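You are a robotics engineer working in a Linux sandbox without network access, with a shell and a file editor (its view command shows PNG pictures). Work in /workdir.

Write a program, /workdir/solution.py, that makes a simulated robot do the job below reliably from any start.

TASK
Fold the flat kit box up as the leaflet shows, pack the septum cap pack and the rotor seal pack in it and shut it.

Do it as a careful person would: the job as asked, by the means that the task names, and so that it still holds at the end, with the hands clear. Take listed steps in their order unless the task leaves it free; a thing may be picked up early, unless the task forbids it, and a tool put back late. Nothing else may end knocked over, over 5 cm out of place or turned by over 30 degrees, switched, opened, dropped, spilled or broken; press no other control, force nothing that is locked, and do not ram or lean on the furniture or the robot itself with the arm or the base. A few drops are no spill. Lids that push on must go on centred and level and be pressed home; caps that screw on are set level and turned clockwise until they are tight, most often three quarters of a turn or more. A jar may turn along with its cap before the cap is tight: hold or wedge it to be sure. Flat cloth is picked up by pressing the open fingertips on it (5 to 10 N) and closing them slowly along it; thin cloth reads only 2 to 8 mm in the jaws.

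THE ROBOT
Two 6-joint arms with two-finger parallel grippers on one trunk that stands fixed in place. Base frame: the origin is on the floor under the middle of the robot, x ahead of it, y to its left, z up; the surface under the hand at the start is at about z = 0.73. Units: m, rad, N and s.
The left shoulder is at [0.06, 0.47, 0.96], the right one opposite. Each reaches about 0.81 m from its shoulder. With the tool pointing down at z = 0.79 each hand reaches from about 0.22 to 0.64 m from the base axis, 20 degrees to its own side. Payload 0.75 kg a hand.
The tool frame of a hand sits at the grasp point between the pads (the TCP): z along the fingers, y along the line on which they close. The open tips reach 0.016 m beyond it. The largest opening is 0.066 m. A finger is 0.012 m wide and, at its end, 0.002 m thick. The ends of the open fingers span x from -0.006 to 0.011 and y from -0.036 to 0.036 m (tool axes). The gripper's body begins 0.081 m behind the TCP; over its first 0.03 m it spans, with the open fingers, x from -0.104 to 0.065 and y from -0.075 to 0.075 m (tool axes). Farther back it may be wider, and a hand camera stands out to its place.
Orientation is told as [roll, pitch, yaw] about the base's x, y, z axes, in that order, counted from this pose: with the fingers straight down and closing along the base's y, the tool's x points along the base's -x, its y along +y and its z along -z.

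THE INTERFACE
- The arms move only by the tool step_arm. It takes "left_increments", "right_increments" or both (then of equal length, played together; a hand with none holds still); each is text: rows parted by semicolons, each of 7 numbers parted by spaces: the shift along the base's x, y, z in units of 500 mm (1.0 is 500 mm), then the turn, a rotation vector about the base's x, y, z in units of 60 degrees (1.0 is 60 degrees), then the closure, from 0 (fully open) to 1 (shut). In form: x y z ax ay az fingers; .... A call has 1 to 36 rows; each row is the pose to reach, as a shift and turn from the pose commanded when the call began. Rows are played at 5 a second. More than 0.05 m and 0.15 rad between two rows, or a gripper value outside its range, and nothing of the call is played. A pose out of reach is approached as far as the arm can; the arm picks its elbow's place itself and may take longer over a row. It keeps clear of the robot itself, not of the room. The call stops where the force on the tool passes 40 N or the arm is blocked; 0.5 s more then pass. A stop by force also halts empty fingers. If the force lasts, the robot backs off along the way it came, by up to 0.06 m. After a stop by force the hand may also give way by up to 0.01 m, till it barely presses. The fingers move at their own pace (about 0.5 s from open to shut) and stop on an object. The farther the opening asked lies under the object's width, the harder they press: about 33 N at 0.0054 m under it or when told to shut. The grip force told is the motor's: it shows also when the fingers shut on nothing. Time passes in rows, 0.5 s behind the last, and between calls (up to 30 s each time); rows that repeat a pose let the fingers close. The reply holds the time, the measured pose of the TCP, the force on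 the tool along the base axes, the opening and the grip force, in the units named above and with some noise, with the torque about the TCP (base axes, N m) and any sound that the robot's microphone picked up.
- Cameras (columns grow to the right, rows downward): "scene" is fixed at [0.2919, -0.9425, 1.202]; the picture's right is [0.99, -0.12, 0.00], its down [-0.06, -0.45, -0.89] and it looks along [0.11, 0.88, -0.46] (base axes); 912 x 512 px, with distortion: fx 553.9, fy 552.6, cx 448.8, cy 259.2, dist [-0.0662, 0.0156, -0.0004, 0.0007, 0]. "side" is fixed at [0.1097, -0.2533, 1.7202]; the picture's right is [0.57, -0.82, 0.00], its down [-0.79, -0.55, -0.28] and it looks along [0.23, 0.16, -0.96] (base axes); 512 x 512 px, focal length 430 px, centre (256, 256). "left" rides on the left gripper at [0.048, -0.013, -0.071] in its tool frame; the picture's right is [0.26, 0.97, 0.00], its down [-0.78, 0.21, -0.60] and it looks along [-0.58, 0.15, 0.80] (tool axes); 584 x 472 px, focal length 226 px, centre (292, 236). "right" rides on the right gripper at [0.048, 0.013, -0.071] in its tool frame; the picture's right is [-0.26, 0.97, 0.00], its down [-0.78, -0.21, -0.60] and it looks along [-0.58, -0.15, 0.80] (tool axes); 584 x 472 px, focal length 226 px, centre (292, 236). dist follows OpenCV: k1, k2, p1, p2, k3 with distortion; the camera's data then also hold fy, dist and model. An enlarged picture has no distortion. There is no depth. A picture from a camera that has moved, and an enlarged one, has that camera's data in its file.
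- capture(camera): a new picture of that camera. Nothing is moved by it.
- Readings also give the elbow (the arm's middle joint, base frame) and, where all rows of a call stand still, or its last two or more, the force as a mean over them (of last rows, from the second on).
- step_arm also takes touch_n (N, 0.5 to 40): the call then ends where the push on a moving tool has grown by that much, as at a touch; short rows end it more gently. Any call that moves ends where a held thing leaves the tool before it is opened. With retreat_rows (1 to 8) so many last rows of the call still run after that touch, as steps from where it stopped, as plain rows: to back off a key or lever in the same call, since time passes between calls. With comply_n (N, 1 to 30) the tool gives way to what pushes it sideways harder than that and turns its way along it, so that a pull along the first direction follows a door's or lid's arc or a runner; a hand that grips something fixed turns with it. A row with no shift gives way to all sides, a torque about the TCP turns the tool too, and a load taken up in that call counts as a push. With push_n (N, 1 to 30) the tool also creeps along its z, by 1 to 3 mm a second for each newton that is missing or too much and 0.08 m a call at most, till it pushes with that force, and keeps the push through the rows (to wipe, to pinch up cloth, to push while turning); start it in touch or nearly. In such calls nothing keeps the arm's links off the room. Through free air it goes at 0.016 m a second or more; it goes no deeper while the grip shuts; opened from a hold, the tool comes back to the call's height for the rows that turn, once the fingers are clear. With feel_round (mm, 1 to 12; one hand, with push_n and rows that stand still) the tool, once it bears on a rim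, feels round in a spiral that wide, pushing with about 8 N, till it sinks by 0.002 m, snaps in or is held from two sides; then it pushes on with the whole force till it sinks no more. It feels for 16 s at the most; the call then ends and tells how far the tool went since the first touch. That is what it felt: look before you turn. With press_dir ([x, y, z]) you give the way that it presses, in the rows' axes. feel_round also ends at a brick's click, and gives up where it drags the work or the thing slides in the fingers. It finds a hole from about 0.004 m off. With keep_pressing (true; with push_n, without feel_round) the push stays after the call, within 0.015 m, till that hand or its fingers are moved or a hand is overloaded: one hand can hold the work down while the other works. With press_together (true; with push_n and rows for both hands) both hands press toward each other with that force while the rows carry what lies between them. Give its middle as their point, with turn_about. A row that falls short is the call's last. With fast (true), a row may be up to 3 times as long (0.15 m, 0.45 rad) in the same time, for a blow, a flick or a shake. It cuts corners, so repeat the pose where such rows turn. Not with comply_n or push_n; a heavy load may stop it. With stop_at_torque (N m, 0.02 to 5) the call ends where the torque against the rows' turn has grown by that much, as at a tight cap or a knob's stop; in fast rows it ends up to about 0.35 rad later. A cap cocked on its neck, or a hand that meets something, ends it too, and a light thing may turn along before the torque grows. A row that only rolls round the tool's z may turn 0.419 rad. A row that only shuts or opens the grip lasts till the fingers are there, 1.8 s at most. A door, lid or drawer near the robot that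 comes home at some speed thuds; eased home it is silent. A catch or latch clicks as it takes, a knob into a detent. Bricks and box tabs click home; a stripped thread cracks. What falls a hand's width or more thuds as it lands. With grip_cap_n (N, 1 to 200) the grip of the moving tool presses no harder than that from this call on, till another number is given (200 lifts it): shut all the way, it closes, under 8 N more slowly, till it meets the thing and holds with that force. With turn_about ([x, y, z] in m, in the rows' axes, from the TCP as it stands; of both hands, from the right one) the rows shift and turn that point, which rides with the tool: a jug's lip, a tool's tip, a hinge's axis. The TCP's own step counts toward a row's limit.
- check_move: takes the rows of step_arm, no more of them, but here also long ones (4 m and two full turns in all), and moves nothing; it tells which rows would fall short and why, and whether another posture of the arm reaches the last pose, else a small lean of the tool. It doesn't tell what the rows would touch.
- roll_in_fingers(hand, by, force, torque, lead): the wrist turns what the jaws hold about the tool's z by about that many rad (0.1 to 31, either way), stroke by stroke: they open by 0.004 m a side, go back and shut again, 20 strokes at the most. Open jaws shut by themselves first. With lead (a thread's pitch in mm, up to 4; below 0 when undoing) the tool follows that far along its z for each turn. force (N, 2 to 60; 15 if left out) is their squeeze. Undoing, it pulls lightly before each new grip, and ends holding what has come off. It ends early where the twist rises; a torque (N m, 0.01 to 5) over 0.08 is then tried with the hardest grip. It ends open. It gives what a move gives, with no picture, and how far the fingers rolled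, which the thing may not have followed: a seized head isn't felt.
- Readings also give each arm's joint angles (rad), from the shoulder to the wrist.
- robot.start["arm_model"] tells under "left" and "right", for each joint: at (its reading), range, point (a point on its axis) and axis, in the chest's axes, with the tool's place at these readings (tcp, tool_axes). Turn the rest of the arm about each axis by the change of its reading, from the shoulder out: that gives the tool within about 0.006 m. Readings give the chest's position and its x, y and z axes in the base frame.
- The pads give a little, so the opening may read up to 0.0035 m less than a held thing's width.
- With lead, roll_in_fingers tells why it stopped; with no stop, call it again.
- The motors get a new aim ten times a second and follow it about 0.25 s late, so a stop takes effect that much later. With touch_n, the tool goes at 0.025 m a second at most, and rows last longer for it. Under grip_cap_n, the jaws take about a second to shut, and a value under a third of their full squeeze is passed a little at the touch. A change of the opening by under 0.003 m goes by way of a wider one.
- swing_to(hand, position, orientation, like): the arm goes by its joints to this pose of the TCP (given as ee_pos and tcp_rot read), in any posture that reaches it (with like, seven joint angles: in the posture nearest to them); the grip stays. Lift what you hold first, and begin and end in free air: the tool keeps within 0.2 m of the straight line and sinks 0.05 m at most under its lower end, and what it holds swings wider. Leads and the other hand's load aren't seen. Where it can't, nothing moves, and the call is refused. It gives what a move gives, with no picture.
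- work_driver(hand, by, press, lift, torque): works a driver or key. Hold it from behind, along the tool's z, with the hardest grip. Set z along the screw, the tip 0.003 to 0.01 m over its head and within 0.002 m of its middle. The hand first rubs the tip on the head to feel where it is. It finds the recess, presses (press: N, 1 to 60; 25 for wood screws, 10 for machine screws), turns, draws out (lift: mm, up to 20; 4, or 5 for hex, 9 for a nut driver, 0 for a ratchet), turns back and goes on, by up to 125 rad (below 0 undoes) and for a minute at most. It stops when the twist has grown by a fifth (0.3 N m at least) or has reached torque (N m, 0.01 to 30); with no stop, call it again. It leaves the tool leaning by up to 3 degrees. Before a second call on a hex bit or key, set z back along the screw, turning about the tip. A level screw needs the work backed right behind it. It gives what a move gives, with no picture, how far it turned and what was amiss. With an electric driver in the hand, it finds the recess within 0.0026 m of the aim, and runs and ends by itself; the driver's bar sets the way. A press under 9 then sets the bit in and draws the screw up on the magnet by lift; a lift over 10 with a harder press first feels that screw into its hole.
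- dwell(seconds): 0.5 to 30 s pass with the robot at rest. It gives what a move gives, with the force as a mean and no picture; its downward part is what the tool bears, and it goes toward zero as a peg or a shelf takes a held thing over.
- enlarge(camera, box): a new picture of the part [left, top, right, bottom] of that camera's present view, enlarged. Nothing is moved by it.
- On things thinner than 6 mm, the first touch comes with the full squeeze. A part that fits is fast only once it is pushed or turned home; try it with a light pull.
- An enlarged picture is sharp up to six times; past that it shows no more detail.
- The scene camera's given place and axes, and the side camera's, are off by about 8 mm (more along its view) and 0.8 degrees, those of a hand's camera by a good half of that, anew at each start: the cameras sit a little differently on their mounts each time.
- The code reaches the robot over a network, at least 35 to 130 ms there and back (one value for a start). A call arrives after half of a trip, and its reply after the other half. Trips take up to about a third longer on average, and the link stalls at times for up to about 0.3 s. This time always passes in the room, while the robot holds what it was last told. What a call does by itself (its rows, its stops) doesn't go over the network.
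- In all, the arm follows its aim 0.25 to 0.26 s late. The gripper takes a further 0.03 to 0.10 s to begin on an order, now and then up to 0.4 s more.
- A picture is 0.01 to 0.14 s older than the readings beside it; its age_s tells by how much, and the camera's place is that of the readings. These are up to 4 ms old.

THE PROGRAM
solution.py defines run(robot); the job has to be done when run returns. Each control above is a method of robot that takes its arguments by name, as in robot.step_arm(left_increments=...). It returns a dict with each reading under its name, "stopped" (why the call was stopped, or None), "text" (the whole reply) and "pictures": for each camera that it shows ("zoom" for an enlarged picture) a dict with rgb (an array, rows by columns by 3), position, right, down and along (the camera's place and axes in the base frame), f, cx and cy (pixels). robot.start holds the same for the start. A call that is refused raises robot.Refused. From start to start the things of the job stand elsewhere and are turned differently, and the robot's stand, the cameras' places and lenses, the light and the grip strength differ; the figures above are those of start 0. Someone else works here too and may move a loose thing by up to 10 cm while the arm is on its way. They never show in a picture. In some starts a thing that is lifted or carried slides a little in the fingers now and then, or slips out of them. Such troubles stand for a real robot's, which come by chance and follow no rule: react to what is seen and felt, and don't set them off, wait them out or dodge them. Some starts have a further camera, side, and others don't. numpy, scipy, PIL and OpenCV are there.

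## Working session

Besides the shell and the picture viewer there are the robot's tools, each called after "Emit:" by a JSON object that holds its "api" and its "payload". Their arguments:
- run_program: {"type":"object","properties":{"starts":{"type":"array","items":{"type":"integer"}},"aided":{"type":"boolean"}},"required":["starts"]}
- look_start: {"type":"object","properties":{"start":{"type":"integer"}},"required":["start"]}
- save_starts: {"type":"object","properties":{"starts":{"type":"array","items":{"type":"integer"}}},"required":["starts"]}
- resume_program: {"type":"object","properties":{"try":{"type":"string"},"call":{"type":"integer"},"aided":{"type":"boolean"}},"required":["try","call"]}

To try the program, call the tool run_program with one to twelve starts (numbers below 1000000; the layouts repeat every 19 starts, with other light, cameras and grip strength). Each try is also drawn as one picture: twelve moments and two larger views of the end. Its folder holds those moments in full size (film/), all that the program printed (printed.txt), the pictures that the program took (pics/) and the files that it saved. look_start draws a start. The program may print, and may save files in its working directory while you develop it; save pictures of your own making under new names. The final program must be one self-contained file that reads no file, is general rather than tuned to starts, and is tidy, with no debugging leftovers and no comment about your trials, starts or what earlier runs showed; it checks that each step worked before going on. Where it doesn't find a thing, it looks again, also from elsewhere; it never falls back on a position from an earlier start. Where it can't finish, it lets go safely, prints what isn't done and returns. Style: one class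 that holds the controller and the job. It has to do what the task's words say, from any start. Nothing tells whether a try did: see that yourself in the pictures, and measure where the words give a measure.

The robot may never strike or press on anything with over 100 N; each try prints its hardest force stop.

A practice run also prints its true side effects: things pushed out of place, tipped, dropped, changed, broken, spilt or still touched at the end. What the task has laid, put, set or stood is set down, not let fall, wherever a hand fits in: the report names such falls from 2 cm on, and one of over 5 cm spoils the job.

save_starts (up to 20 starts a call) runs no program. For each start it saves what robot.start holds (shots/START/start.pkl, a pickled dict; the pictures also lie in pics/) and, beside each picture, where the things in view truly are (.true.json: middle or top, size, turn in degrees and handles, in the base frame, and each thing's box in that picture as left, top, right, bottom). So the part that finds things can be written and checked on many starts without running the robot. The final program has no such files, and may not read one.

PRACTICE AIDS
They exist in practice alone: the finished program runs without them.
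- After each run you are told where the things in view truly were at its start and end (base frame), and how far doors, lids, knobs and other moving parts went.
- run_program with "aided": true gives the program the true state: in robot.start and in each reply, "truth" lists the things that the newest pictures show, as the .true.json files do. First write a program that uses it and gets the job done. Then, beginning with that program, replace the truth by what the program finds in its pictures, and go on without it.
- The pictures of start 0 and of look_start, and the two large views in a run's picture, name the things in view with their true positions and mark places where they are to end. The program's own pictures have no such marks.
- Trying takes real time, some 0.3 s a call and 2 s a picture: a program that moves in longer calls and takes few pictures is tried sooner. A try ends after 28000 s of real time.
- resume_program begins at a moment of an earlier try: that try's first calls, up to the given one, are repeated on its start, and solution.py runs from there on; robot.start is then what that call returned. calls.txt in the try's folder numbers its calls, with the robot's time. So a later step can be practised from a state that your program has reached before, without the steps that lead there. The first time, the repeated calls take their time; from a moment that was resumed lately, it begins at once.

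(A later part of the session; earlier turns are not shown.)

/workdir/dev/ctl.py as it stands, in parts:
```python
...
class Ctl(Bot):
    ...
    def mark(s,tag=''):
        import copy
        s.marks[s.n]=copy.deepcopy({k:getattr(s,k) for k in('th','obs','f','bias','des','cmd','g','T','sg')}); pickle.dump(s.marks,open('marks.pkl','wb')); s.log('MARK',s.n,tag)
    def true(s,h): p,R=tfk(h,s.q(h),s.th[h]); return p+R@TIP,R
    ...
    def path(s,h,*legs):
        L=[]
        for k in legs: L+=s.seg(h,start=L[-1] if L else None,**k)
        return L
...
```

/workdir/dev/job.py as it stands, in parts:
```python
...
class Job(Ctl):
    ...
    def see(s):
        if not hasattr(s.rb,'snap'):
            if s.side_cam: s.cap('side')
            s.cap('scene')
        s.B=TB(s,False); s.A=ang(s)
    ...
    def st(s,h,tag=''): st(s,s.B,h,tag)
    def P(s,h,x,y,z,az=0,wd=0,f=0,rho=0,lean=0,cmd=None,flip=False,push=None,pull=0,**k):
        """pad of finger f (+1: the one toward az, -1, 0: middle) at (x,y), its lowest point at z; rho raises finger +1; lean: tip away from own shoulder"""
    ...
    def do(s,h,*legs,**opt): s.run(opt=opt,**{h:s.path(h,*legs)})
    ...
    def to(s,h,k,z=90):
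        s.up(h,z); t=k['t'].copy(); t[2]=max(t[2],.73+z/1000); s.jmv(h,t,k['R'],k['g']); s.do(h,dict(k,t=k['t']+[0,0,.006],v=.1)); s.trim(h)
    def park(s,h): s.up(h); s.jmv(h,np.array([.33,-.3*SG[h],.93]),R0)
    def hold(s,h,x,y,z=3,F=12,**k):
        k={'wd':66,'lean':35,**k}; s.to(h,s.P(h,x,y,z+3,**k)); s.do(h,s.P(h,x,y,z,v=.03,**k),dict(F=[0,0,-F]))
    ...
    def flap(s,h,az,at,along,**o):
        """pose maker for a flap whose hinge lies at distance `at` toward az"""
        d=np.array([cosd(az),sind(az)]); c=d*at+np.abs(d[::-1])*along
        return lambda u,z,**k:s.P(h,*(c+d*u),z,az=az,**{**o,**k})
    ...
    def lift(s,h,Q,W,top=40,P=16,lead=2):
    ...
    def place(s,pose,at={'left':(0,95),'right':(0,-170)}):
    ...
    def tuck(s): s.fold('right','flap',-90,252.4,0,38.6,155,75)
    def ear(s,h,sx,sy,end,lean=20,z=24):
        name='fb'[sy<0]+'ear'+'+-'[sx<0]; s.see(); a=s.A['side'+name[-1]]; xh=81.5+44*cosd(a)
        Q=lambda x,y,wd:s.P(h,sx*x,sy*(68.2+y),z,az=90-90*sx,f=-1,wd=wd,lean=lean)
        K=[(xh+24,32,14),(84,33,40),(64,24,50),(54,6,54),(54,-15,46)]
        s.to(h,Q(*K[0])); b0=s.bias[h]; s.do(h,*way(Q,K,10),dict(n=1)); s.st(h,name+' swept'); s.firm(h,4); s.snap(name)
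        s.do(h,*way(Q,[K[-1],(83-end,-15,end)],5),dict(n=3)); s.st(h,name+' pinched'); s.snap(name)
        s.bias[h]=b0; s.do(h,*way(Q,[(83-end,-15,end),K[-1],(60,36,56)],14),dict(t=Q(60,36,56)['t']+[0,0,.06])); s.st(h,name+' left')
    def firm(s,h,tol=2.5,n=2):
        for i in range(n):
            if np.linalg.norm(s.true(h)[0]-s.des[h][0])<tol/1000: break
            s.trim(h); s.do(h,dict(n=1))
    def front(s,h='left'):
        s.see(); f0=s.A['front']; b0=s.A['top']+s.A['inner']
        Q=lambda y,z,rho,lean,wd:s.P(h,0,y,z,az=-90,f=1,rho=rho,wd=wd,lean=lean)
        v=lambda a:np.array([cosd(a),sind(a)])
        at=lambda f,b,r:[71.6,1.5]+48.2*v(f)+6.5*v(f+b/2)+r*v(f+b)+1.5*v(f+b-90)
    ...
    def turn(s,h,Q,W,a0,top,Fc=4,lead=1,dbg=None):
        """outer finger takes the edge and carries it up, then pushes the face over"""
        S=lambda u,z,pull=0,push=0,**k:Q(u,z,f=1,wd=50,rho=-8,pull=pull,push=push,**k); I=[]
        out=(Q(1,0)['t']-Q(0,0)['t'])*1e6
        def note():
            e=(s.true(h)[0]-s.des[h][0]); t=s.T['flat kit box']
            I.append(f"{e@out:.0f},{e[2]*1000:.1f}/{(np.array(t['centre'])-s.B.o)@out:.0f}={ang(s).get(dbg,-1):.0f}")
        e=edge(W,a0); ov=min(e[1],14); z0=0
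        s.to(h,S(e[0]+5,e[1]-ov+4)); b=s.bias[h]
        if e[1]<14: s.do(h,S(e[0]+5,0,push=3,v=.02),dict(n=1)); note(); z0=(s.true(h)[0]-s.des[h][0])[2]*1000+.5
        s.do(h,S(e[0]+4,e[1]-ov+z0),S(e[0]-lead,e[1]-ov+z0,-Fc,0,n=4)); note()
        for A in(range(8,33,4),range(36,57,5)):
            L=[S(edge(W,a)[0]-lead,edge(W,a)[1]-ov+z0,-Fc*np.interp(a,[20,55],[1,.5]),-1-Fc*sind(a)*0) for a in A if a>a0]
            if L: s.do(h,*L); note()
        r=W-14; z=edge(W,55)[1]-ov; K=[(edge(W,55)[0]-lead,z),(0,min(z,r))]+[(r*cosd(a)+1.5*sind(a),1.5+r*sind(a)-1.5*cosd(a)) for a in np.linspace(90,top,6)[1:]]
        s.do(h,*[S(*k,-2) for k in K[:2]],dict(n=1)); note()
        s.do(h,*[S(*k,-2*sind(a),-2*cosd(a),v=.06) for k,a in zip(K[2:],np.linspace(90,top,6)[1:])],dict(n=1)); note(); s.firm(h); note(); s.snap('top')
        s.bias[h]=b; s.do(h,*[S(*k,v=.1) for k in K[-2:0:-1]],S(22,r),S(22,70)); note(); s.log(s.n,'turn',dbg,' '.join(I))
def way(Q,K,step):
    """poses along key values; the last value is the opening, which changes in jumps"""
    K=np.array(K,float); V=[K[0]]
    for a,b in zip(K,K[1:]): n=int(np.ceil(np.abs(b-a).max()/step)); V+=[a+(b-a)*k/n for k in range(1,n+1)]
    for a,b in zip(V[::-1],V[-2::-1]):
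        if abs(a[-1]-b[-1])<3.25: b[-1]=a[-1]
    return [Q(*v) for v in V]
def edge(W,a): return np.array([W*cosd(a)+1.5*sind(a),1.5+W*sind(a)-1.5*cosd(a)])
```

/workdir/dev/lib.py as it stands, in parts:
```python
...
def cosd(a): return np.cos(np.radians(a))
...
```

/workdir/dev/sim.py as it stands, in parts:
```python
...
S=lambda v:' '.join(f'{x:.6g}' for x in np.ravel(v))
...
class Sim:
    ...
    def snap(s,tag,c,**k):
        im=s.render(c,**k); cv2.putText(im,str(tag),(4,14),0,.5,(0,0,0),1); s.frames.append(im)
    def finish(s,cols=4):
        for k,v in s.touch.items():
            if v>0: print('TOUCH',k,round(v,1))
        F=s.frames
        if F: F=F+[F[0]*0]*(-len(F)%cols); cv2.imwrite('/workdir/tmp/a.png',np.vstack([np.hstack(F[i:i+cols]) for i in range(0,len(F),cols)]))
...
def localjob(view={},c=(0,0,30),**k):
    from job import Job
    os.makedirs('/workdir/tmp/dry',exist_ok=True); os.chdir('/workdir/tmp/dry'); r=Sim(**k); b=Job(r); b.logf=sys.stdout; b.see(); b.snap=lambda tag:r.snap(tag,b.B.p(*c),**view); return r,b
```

View /workdir/tmp/a.png

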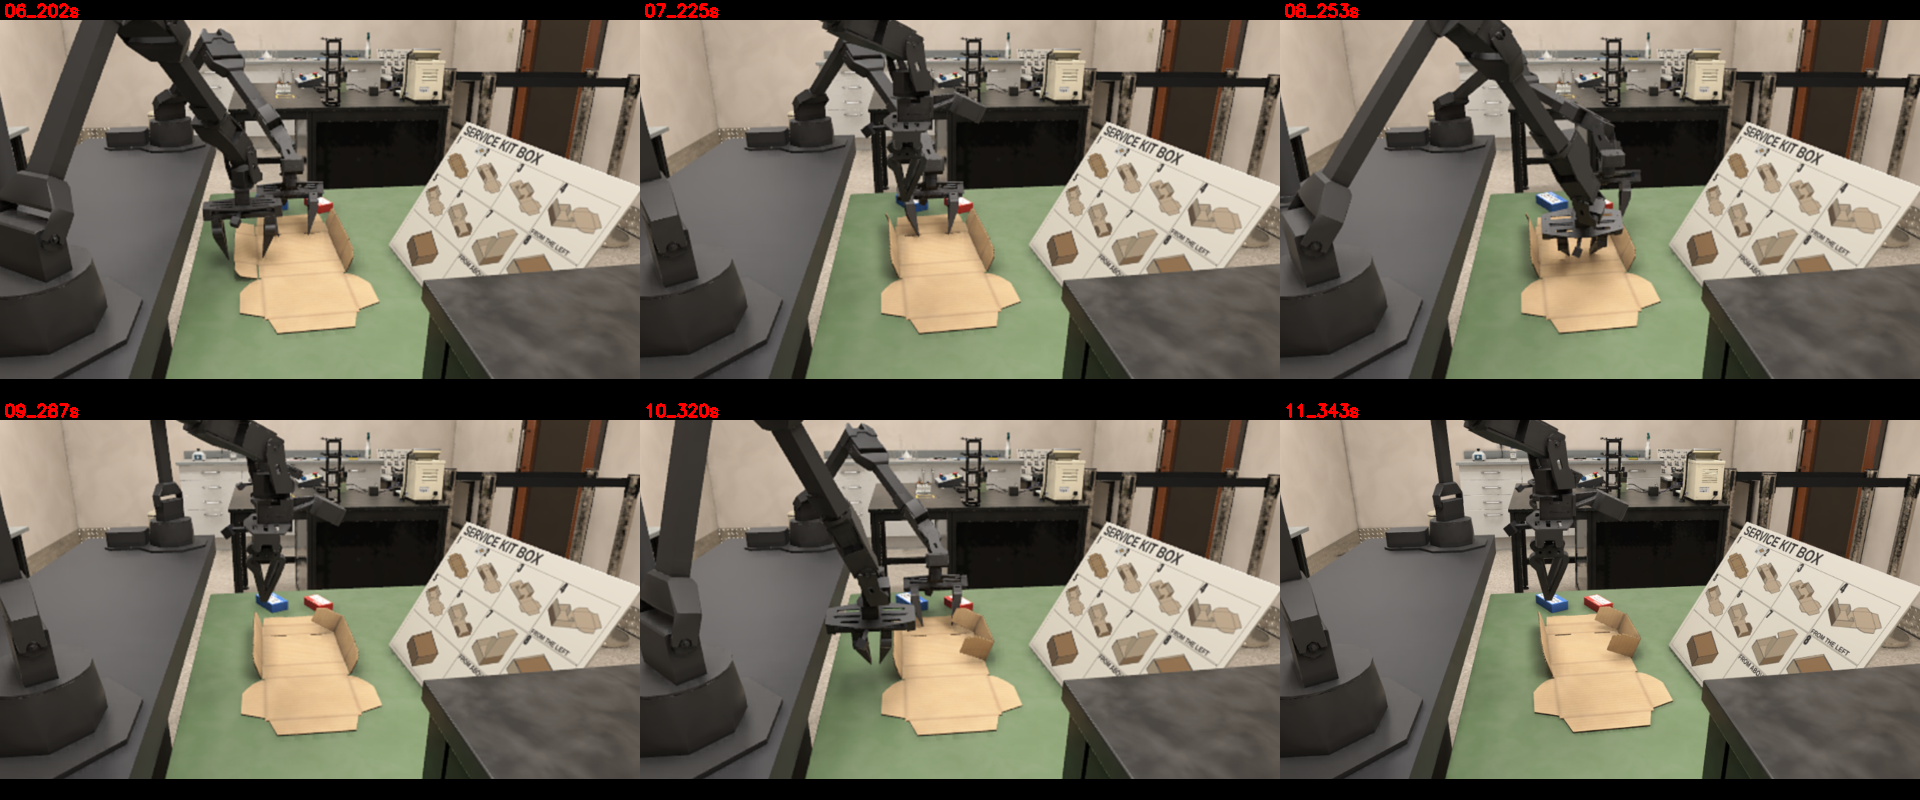

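```bash
cd /workdir; tail -3 runs/045_start4/calls.txt | cut -c1-150; python - <<'E'
s=open('dev/job.py').read()
a=s.index("    def ear("); b=s.index("    def firm(")
s=s[:a]+'''    def ear(s,h,sx,sy,end,lean=20,z=24):
        name='fb'[sy<0]+'ear'+'+-'[sx<0]; s.see(); xh=81.5+44*cosd(s.A['side'+name[-1]])
        if s.A[name]>(55 if sy>0 else 82): return
        if s.A[name]<35:
            Q=lambda x,y,wd:s.P(h,sx*x,sy*(68.2+y),16,az=90-90*sx,f=1,wd=wd,rho=-10,lean=lean+5)
            K=[(xh+10,40,44),(80,40,44),(60,30,44),(48,12,44),(48,0,44)]
            s.to(h,Q(*K[0])); s.do(h,*way(Q,K,10),dict(n=1)); s.st(h,name+' first'); s.snap(name)
            s.do(h,*way(Q,[K[-1],(60,50,44)],14),dict(t=Q(60,50,44)['t']+[0,0,.05])); s.see()
        if s.A[name]<35 or s.A[name]>(55 if sy>0 else 82): return
        Q=lambda x,y,wd:s.P(h,sx*x,sy*(68.2+y),z,az=90-90*sx,f=-1,wd=wd,lean=lean)
        K=[(68,52,46),(60,24,50),(54,6,54),(54,-15,46)]
        s.to(h,Q(*K[0])); b0=s.bias[h]; s.do(h,*way(Q,K,10),dict(n=1)); s.st(h,name+' swept'); s.firm(h,4); s.snap(name)
        s.do(h,*way(Q,[K[-1],(83-end,-15,end)],5),dict(n=3)); s.st(h,name+' pinched'); s.snap(name)
        s.bias[h]=b0; s.do(h,*way(Q,[(83-end,-15,end),K[-1],(60,36,56)],14),dict(t=Q(60,36,56)['t']+[0,0,.06])); s.st(h,name+' left')
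'''+s[b:]
open('dev/job.py','w').write(s)
E
cat > solution.py <<'E'
import sys; sys.path.insert(0,'/workdir/dev')
from job import *
def run(robot):
    s=Job(robot,('045_start4',182)); s.strict=False
    s.see(); s.log(s.B.pose,s.A)
    if min(s.A['side+'],s.A['side-'])<55: return
    s.place(np.array([.375,-.04,0]),at={'left':(0,110),'right':(0,-130)}); s.park('left')
    s.hold('right',0,-40,wd=30,F=15)
    s.ear('left',1,1,26,lean=25); s.ear('left',-1,1,26); s.park('left'); s.park('right'); s.see()
    s.hold('left',0,110,F=15)
    s.ear('right',1,-1,7); s.ear('right',-1,-1,7); s.park('left'); s.park('right'); s.see(); s.log(s.B.pose,s.A); s.mark('ears')
    s.hold('right',0,-90,wd=66,F=18); h='left'
    for i in range(5):
        s.see(); b=s.A['top']+s.A['inner']; s.log('inner',b)
        if b>9: break
        s.lift(h,s.flap(h,90,126.3,0,lean=10),46.7,top=30,P=18)
    if b>9: s.front()
    s.park('left'); s.park('right'); s.see(); s.log(s.B.pose,s.A); s.mark('front')
E
cat > dev/t1.py <<'E'
from sim import *
r,b=localjob(dict(az=10,el=35,half=.2),c=(0,0,50),pose=(.375,-.04,0),rest={'side+':70,'side-':70,'inner':10})
s=b
s.hold('right',0,-40,wd=30,F=15)
s.ear('left',1,1,26,lean=25); s.ear('left',-1,1,26); s.park('left'); s.park('right'); s.see()
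s.hold('left',0,110,F=15)
s.ear('right',1,-1,7); s.ear('right',-1,-1,7); s.park('left'); s.park('right'); s.see()
s.hold('right',0,-90,wd=66,F=18);s.front()
r.finish()
E
cd dev; python t1.py
```

```text
180 336.7 s step_arm
181 337.6 s step_arm
182 343.2 s step_arm
8 fear+ first l e [4 3 0] dR [0.  0.  0.5] F [0 1 1] w 44.0 0 inner=10 side+=82 fear+=96 side-=70 [1 0] 
13 fear+ swept l e [ 2  4 -2] dR [0.2 0.1 0.3] F [0 1 0] w 46.0 0 side+=73 fear+=119 [0 0] 
15 fear+ pinched l e [ 3 -1  5] dR [-0.5 -0.5  0.2] F [0 0 1] w 26.3 1 side+=87 fear+=135 [0 0] 
16 fear+ left l e [0 0 1] dR [-0.1 -0.2 -0. ] F [0 0 0] w 56.0 0 side+=70 fear+=73 [ 0 -1] 
near singular left [ 1.0092  0.494   2.0255  0.5191  0.1869 -1.0911]
near singular left [ 1.0092  0.5106  2.0247  0.5639  0.1734 -1.1366]
near singular left [ 0.989   0.5199  2.0045  0.5689  0.1887 -1.1585]
near singular left [ 0.9695  0.5297  1.9836  0.5708  0.2044 -1.1767]
20 fear- first l e [ 0  2 -2] dR [ 0.3  0.2 -0. ] F [0 1 1] w 44.0 0 side-=82 fear-=97 [ 0 -1] 
25 fear- swept l e [ 0  3 -2] dR [0.4 0.4 0.3] F [0 1 0] w 46.0 0 side-=76 fear-=119 [0 0] 
27 fear- pinched l e [-1 -2  1] dR [-0.1 -0.1 -0.2] F [0 0 2] w 26.3 1 side-=89 fear-=134 [ 0 -1] 
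28 fear- left l e [-1  0 -1] dR [ 0.1  0.1 -0. ] F [0 0 0] w 56.0 0 side-=70 fear-=73 [ 0 -1] 
40 bear+ first r e [ 3 -4  0] dR [-0.   0.  -0.6] F [ 0 -1  1] w 44.0 0 side+=83 bear+=96 [0 0] 
45 bear+ swept r e [ 4 -6 -2] dR [-0.2  0.1 -0.5] F [ 0 -1  0] w 46.0 0 side+=72 bear+=118 [0 0] 
47 bear+ pinched r e [0 1 1] dR [ 0.1 -0.  -0. ] F [ 1 -1  0] w 7.8 2 side+=90 bear+=167 [0 0] 
48 bear+ left r e [0 0 0] dR [ 0.1 -0.1  0. ] F [0 0 0] w 56.0 0 side+=70 bear+=92 [0 0] 
near singular right [ 0.8635  0.2704  2.2876  0.8413  0.209  -1.5407]
near singular right [ 0.8635  0.3197  2.2905  1.0582  0.1785 -1.7617]
near singular right [ 0.8635  0.3706  2.2904  1.3362  0.1597 -2.0437]
near singular right [ 0.8635  0.3908  2.2896  1.4557  0.1564 -2.1646]
near singular right [ 0.8416  0.4006  2.2673  1.3705  0.168  -2.098 ]
near singular right [ 0.8206  0.4108  2.2443  1.2943  0.1805 -2.0396]
near singular right [ 0.8004  0.4214  2.2206  1.226   0.1936 -1.9882]
near singular right [ 0.7893  0.44    2.1792  1.1232  0.2075 -1.8932]
52 bear- first r e [-2 -2 -2] dR [-0.3  0.4  0.1] F [-1 -1  1] w 44.1 0 side-=83 bear-=99 [0 0] 
57 bear- swept r e [ 0 -3 -3] dR [-0.4  0.5 -0.3] F [ 0 -1  0] w 45.9 0 side-=75 bear-=120 [0 0] 
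59 bear- pinched r e [ 0  1 -1] dR [ 0.  -0.2  0.1] F [ 0 -1  0] w 7.7 2 side-=90 bear-=168 [0 0] 
60 bear- left r e [-1 -1 -3] dR [-0.2  0.2  0. ] F [0 0 0] w 56.0 0 side-=70 bear-=92 [0 0] 
72 front up l e [ 3  4 -2] dR [0.2 0.1 0.5] F [0 2 0] w 50.2 1 front=41 top=18 inner=17 back=7 [ 1 -1] 7
74 front up l e [ 4  4 -2] dR [0.2 0.1 0.4] F [-1  5  1] w 50.7 2  [ 1 -1] 8
77 front 110 l e [3 3 0] dR [0.1 0.2 0.3] F [0 7 1] w 39.6 2 front=57 fear+=75 fear-=75 [ 1 -1] 7
80 front 140 l e [ 7  6 -1] dR [ 0.3 -0.1  0.6] F [4 6 1] w 28.3 3 front=73 top=15 inner=14 back=1 side+=69 fear+=82 side-=68 fear-=82 [-2  0] 1
83 front 165 l e [6 5 8] dR [-0.4  0.2  2.2] F [-6 19 33] w 22.7 19 front=78 top=-3 inner=27 fear+=85 fear-=85 [-6  0] 
86 front shut l e [  6 -12  11] dR [-2.6 -1.4 -0. ] F [10 -1 33] w 9.4 16 front=114 top=-31 inner=2 side+=45 fear+=125 side-=45 fear-=125 [-7  0] 
88 front done l e [0 1 0] dR [-0.   0.   0.1] F [0 0 0] w 30.0 0 front=70 top=-10 inner=20 back=10 side+=65 fear+=80 side-=65 fear-=80 [-8  0] 10
TOUCH (72, 'inner', 'left_cam') 1.9
TOUCH (73, 'inner', 'left_cam') 0.9
TOUCH (74, 'inner', 'left_cam') 2.2
TOUCH (75, 'inner', 'left_cam') 10.7
TOUCH (76, 'inner', 'left_cam') 1.9
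TOUCH (77, 'inner', 'left_cam') 1.3
TOUCH (78, 'inner', 'left_cam') 9.4
TOUCH (79, 'inner', 'left_cam') 3.8
TOUCH (80, 'inner', 'left_cam') 2.5
TOUCH (81, 'inner', 'left_cam') 41.6
TOUCH (82, 'inner', 'left_cam') 37.6
TOUCH (83, 'inner', 'left_cam') 37.9
TOUCH (84, 'inner', 'left_cam') 47.6
TOUCH (85, 'inner', 'left_cam') 15.1
TOUCH (86, 'inner', 'left_cam') 6.8
TOUCH (87, 'inner', 'left_cam') 20.0
TOUCH (88, 'inner', 'left_cam') 12.4
```

```bash
cd /workdir; python - <<'E'
s=open('dev/job.py').read()
s=s.replace("        r=W-14; z=edge(W,55)","""        if top<60:
            s.do(h,S(W+5,edge(W,55)[1]-ov,v=.1),S(W+5,70)); note(); s.log(s.n,'turn',dbg,' '.join(I)); return
        r=W-14; z=edge(W,55)""")
s=s.replace("rho=-10,lean=lean+5)","rho=-10,lean=lean+5 if sx>0 else 8)")
open('dev/job.py','w').write(s)
s=open('solution.py').read()
s=s.replace("""        if b>9: break
        s.lift(h,s.flap(h,90,126.3,0,lean=10),46.7,top=30,P=18)
    if b>9: s.front()""","""        if b>19: break
        if b<5: s.lift(h,s.flap(h,90,126.3,0,lean=5),46.7,top=30,P=18)
        else: s.turn(h,s.flap(h,90,123,0,lean=0),50,b,55,dbg='inner')
    if b>19: s.front()""")
open('solution.py','w').write(s)
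E
cat > dev/t1.py <<'E'
from sim import *
r,b=localjob(dict(az=10,el=35,half=.2),c=(0,0,50),pose=(.375,-.04,0),rest={'side+':70,'side-':70,'inner':10,'fear+':70,'fear-':70,'bear+':90,'bear-':90})
s=b; h='left'
s.hold('right',0,-90,wd=66,F=18); s.turn(h,s.flap(h,90,123,0,lean=0),50,10,55,dbg='inner'); s.front()
r.finish()
r,s=localjob(dict(az=10,el=35,half=.2),c=(0,0,50),pose=(.375,-.04,0)); s.lift(h,s.flap(h,90,126.3,0,lean=5),46.7,top=30,P=18)
E
cd dev; python t1.py
```

```text
12 turn inner 1,0.1/0=10 -0,-0.4/0=10 -2,2.7/0=25 -4,3.5/-0=32 -1,1.1/-0=11
16 front up l e [1 1 3] dR [-0.3  0.2 -0. ] F [-3  5  6] w 50.6 2 front=89 top=38 inner=39 side+=78 fear+=101 bear+=90 side-=78 fear-=101 bear-=90 [0 0] 
18 front up l e [ 1 -1  1] dR [-0.2 -0.1  0.1] F [-2  4  8] w 50.3 1 front=92 fear+=102 fear-=102 [0 0] 
21 front 110 l e [ 2  1 -2] dR [ 0.1 -0.   0.3] F [1 1 3] w 39.0 0 front=88 top=60 inner=56 side+=85 fear+=91 side-=85 fear-=91 [0 0] 
22 front 140 l e [2 1 1] dR [-0.  -0.1  0.1] F [1 1 0] w 28.3 3 top=64 inner=75 [0 0] 
23 front 165 l e [1 0 2] dR [-0.1 -0.2  0. ] F [1 0 0] w 17.9 5 top=69 inner=92 side+=87 side-=87 [0 0] 
latch 40.07999999999729
24 front shut l e [1 1 2] dR [ 0.1 -0.2 -0. ] F [0 1 5] w 9.0 15 front=90 top=90 inner=90 side+=89 side-=89 [0 0] 
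26 front done l e [-2 -1  0] dR [-0.2 -0.  -0.3] F [0 0 0] w 30.0 0  [0 0] 
13 lifted 11 12.9/1/4 11.2/3/1 9.4/8/0 6.9/10/-0 | 5.9/7/2 5.3/5/2 4.6/3/3 3.8/1/3 3.3/1/3 l e [-1  3 -1] dR [0.5 0.4 0.1] F [ 0  1 19] w 50.0 1 top=10 inner=23 [0 0] 
```

Emit:
{"api": "resume_program", "payload": {"try": "045_start4", "call": 182, "aided": true}}

```text
start 4: the program ran to its end; ended at 603 s after 139 calls; force stops 1, the hardest at 40 N; side effects: none; picture: runs/046_start4/film.png
truly, at the start (base frame, m): flat kit box middle [0.373, -0.091, 0.731], turned -164.0 degrees; septum cap pack middle [0.349, 0.176, 0.742], turned -64.0 degrees; flat kit box inside top [0.374, -0.093, 0.733], turned -164.0 degrees; rotor seal pack middle [0.469, 0.15, 0.741], turned 113.0 degrees; flat kit box right side middle [0.272, -0.121, 0.731], turned to -0.0 degrees (shut 90.0, open 0.0); flat kit box front wall middle [0.346, 0.001, 0.731], turned to -0.0 degrees (shut 90.0, open 0.0); flat kit box back wall middle [0.4, -0.183, 0.731], turned to -0.0 degrees (shut 90.0, open 0.0); flat kit box right front ear middle [0.245, -0.027, 0.731], turned to -0.0 degrees (shut 90.0, open 0.0); flat kit box right back ear middle [0.298, -0.212, 0.731], turned to 0.0 degrees (shut 90.0, open 0.0); flat kit box wall top middle [0.339, 0.027, 0.731], turned to -0.0 degrees (shut 90.0, open 0.0); flat kit box left side middle [0.475, -0.062, 0.731], turned to -0.0 degrees (shut 90.0, open 0.0); flat kit box inner wall middle [0.331, 0.053, 0.731], turned to 0.0 degrees (shut 90.0, open 0.0); flat kit box left front ear middle [0.447, 0.032, 0.731], turned to -0.0 degrees (shut 90.0, open 0.0); flat kit box left back ear middle [0.501, -0.153, 0.731], turned to 0.0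 degrees (shut 90.0, open 0.0); flat kit box lid middle [0.425, -0.27, 0.731], turned to 0.0 degrees (shut 90.0, open 0.0); flat kit box right lid wing middle [0.335, -0.3, 0.731], turned to 0.0 degrees (shut 90.0, open 0.0)
truly, at the end (base frame, m): flat kit box middle [0.413, -0.046, 0.732], turned 179.0 degrees; septum cap pack middle [0.348, 0.18, 0.742], turned -65.0 degrees; flat kit box inside top [0.413, -0.048, 0.733], turned 179.0 degrees; rotor seal pack middle [0.473, 0.175, 0.741], turned 114.0 degrees; flat kit box lid flap middle [0.408, -0.318, 0.732], turned to 0.5 degrees (shut 90.0, open 0.0); flat kit box right lid wing middle [0.314, -0.234, 0.732], turned to 0.4 degrees (shut 90.0, open 0.0); flat kit box lid middle [0.41, -0.233, 0.732], turned to -0.0 degrees (shut 90.0, open 0.0); flat kit box right back ear middle [0.33, -0.125, 0.766], turned to 63.9 degrees (shut 90.0, open 0.0); flat kit box back wall middle [0.411, -0.142, 0.731], turned to 0.0 degrees (shut 90.0, open 0.0); flat kit box left lid wing middle [0.505, -0.237, 0.732], turned to 0.4 degrees (shut 90.0, open 0.0); flat kit box left back ear middle [0.474, -0.116, 0.762], turned to 90.3 degrees (shut 90.0, open 0.0); flat kit box inner wall middle [0.416, 0.104, 0.732], turned to 0.7 degrees (shut 90.0, open 0.0); flat kit box right side middle [0.314, -0.044, 0.748], turned to 44.0 degrees (shut 90.0, open 0.0); flat kit box wall top middle [0.415, 0.077, 0.732], turned to 0.3 degrees (shut 90.0, open 0.0); flat kit box right front ear middle [0.316, 0.053, 0.748], turned to -0.8 degrees (shut 90.0, open 0.0); flat kit box left side middle [0.501, -0.048, 0.755], turned to 74.2 degrees (shut 90.0, open 0.0)
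truly, parts that move: flat kit box right side turns from 90 (shut) to 0 (open) degrees: -0 at the start, -0 to 96.2 on the way, 44 at the end; flat kit box front wall turns from 90 (shut) to 0 (open) degrees: -0 at the start, -3.3 to 1.1 on the way, -0 at the end; flat kit box back wall turns from 90 (shut) to 0 (open) degrees: -0 at the start, -1.1 to 1.1 on the way, 0 at the end; flat kit box right front ear turns from 90 (shut) to 0 (open) degrees: -0 at the start, -0.9 to 0.4 on the way, -0.8 at the end; flat kit box right back ear turns from 90 (shut) to 0 (open) degrees: 0 at the start, 0 to 113.7 on the way, 63.9 at the end; flat kit box wall top turns from 90 (shut) to 0 (open) degrees: -0 at the start, -0.4 to 6.5 on the way, 0.3 at the end; flat kit box left side turns from 90 (shut) to 0 (open) degrees: -0 at the start, -0 to 128.6 on the way, 74.2 at the end; flat kit box inner wall turns from 90 (shut) to 0 (open) degrees: 0 at the start, 0 to 5.7 on the way, 0.7 at the end
```

```bash
cd /workdir; cat $(ls -d runs/* | tail -1)/log.txt
```

```text
[ 0.4307 -0.1016 -0.1028] {'front': 0.1, 'top': 1.0, 'inner': 0.7, 'back': -0.1, 'lid': 0.0, 'flap': 0.4, 'side+': 68.3, 'fear+': 69.2, 'bear+': 91.0, 'wing+': 0.2, 'side-': 71.6, 'fear-': -1.6, 'bear-': 2.6, 'wing-': 0.2}
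place err [array([-4.,  9.]), array([-8., 14.])]
place err [array([1., 1.]), array([-6.,  7.])]
place err [array([1., 1.]), array([-1.,  2.])]
placed [ 0.4016 -0.0599 -0.1419]
206 fear+ first l e [-10  -6 -12] dR [ 0.3  2.2 -0.8] F [-15  12   4] w 43.9 0 side+=59 side-=37 [0 1] 
211 fear- first l e [1 9 1] dR [ 0.3 -0.2  0.3] F [-9 13  4] w 44.1 0 side-=21 [0 0] 
224 bear+ first r e [ 2 -3  2] dR [-0.5 -0.5 -0.4] F [-11  -6   3] w 44.1 0 side+=75 bear+=95 [0 0] 
229 bear+ swept r e [ 0 -1 -2] dR [-0.6 -0.4  0.1] F [-12  -9   2] w 46.0 0 side+=72 bear+=122 [1 0] 
230 bear+ pinched r e [ 1 -1 -1] dR [-0.6 -0.4  0.1] F [-11  -8   4] w 7.5 1 side+=89 bear+=168 [1 0] 
231 bear+ left r e [ 2  2 -5] dR [-0.6  0.1 -0.2] F [ 0  0 -7] w 56.1 0 side+=74 bear+=91 [1 0] 
235 bear- first r e [ -1 -11  -8] dR [-2.1  0.8  1.6] F [-16 -27  12] w 44.9 2 side-=92 bear-=95 [10  6] 
240 bear- swept r e [ -9 -15 -11] dR [-2.3  0.6  2.8] F [-17 -27  10] w 47.3 4 side-=31 bear-=110 [2 2] 
243 bear- pinched r e [-3  3 -2] dR [ 0.2  0.9 -2.3] F [-4 -9 -6] w 8.0 3 side-=54 bear-=114 [16 20] 
244 bear- left r e [2 3 0] dR [-0.1  0.4 -0.5] F [-1  0 -8] w 56.2 0 side-=44 bear-=64 [16 20] 
[ 0.4229 -0.0509 -0.0992] {'front': 0.0, 'top': 1.2, 'inner': 0.2, 'back': -0.0, 'lid': -0.0, 'flap': 0.5, 'side+': 74.2, 'fear+': -1.2, 'bear+': 90.4, 'wing+': 0.5, 'side-': 44.1, 'fear-': -0.9, 'bear-': 64.0, 'wing-': 0.4}
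MARK 248 ears
inner 1.4
262 lifted 18 13.9/3/0 13.0/10/-1 | 13.3/9/2 12.6/8/2 10.9/2/3 10.2/0/7 l e [-8  7 -1] dR [-0.  -3.6  3.8] F [-2  3 14] w 56.9 0  [0 0] 
inner 1.1
276 lifted 18 13.0/0/5 9.8/0/1 8.8/6/-0 8.6/14/-1 | 7.1/9/2 4.2/2/2 4.2/2/3 4.2/2/6 4.3/2/8 l e [-15   8  -2] dR [-2.2 -4.7  3.4] F [-1  3 13] w 51.0 2  [-4  3] 
inner 1.2
288 lifted 23 12.4/0/4 10.0/0/1 9.2/7/-1 7.9/14/-2 | 7.7/13/2 6.1/9/3 3.7/0/5 l e [-4  5 -1] dR [ 0.3 -2.2  2.4] F [-4  6 19] w 50.4 0  [0 0] 
inner 1.3
302 lifted 28 12.4/0/5 9.6/0/2 8.1/4/-0 7.8/12/-3 | 7.5/10/2 7.7/10/3 4.2/1/1 4.6/1/4 4.7/2/8 l e [-12   8  -2] dR [-2.2 -5.   3.3] F [ 1  2 14] w 51.4 2  [-2  1] 
inner 0.8
316 lifted 25 12.4/0/4 9.6/0/2 8.6/6/-1 8.4/14/-2 | 8.1/14/1 6.8/9/2 4.2/1/4 4.2/1/4 4.5/2/7 l e [-10   7  -2] dR [-2.5 -5.2  3.2] F [ 1  2 14] w 51.2 2  [-2  0] 
[ 0.4132 -0.0463 -0.0194] {'front': -0.0, 'top': 0.3, 'inner': 0.7, 'back': 0.0, 'lid': -0.0, 'flap': 0.5, 'side+': 74.2, 'fear+': -1.1, 'bear+': 90.3, 'wing+': 0.4, 'side-': 44.0, 'fear-': -0.8, 'bear-': 63.9, 'wing-': 0.4}
MARK 321 front
```

```bash
cd /workdir
python - <<'E'
import json,cv2,numpy as np
for n in(2,6):
    for c in('side','scene'):
        for t in json.load(open(f'shots/{n}/pics/000_{c}.true.json'))['things']:
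            if t['name']=='leaflet': print(n,t)
a=[np.hstack([cv2.imread(f'shots/{n}/pics/000_scene.png'),cv2.imread(f'shots/{n}/pics/000_side.png')]) for n in(1,2)]
cv2.imwrite('tmp/a.png',np.vstack(a))
E
```

```text
2 {'name': 'leaflet', 'centre': [0.646, -0.232, 0.863], 'size': [0.42, 0.193, 0.265], 'yaw': -81.0, 'tilt': 0, 'foot_top_z': [0.73, 0.995], 'box': [256, 29, 492, 181]}
2 {'name': 'leaflet', 'centre': [0.646, -0.232, 0.863], 'size': [0.42, 0.193, 0.265], 'yaw': -81.0, 'tilt': 0, 'foot_top_z': [0.73, 0.995], 'box': [523, 125, 872, 373]}
6 {'name': 'leaflet', 'centre': [0.734, -0.268, 0.863], 'size': [0.42, 0.193, 0.265], 'yaw': -75.0, 'tilt': 0, 'foot_top_z': [0.73, 0.995], 'box': [168, 0, 395, 209]}
6 {'name': 'leaflet', 'centre': [0.734, -0.268, 0.863], 'size': [0.42, 0.193, 0.265], 'yaw': -75.0, 'tilt': 0, 'foot_top_z': [0.73, 0.995], 'box': [495, 140, 827, 403]}
```

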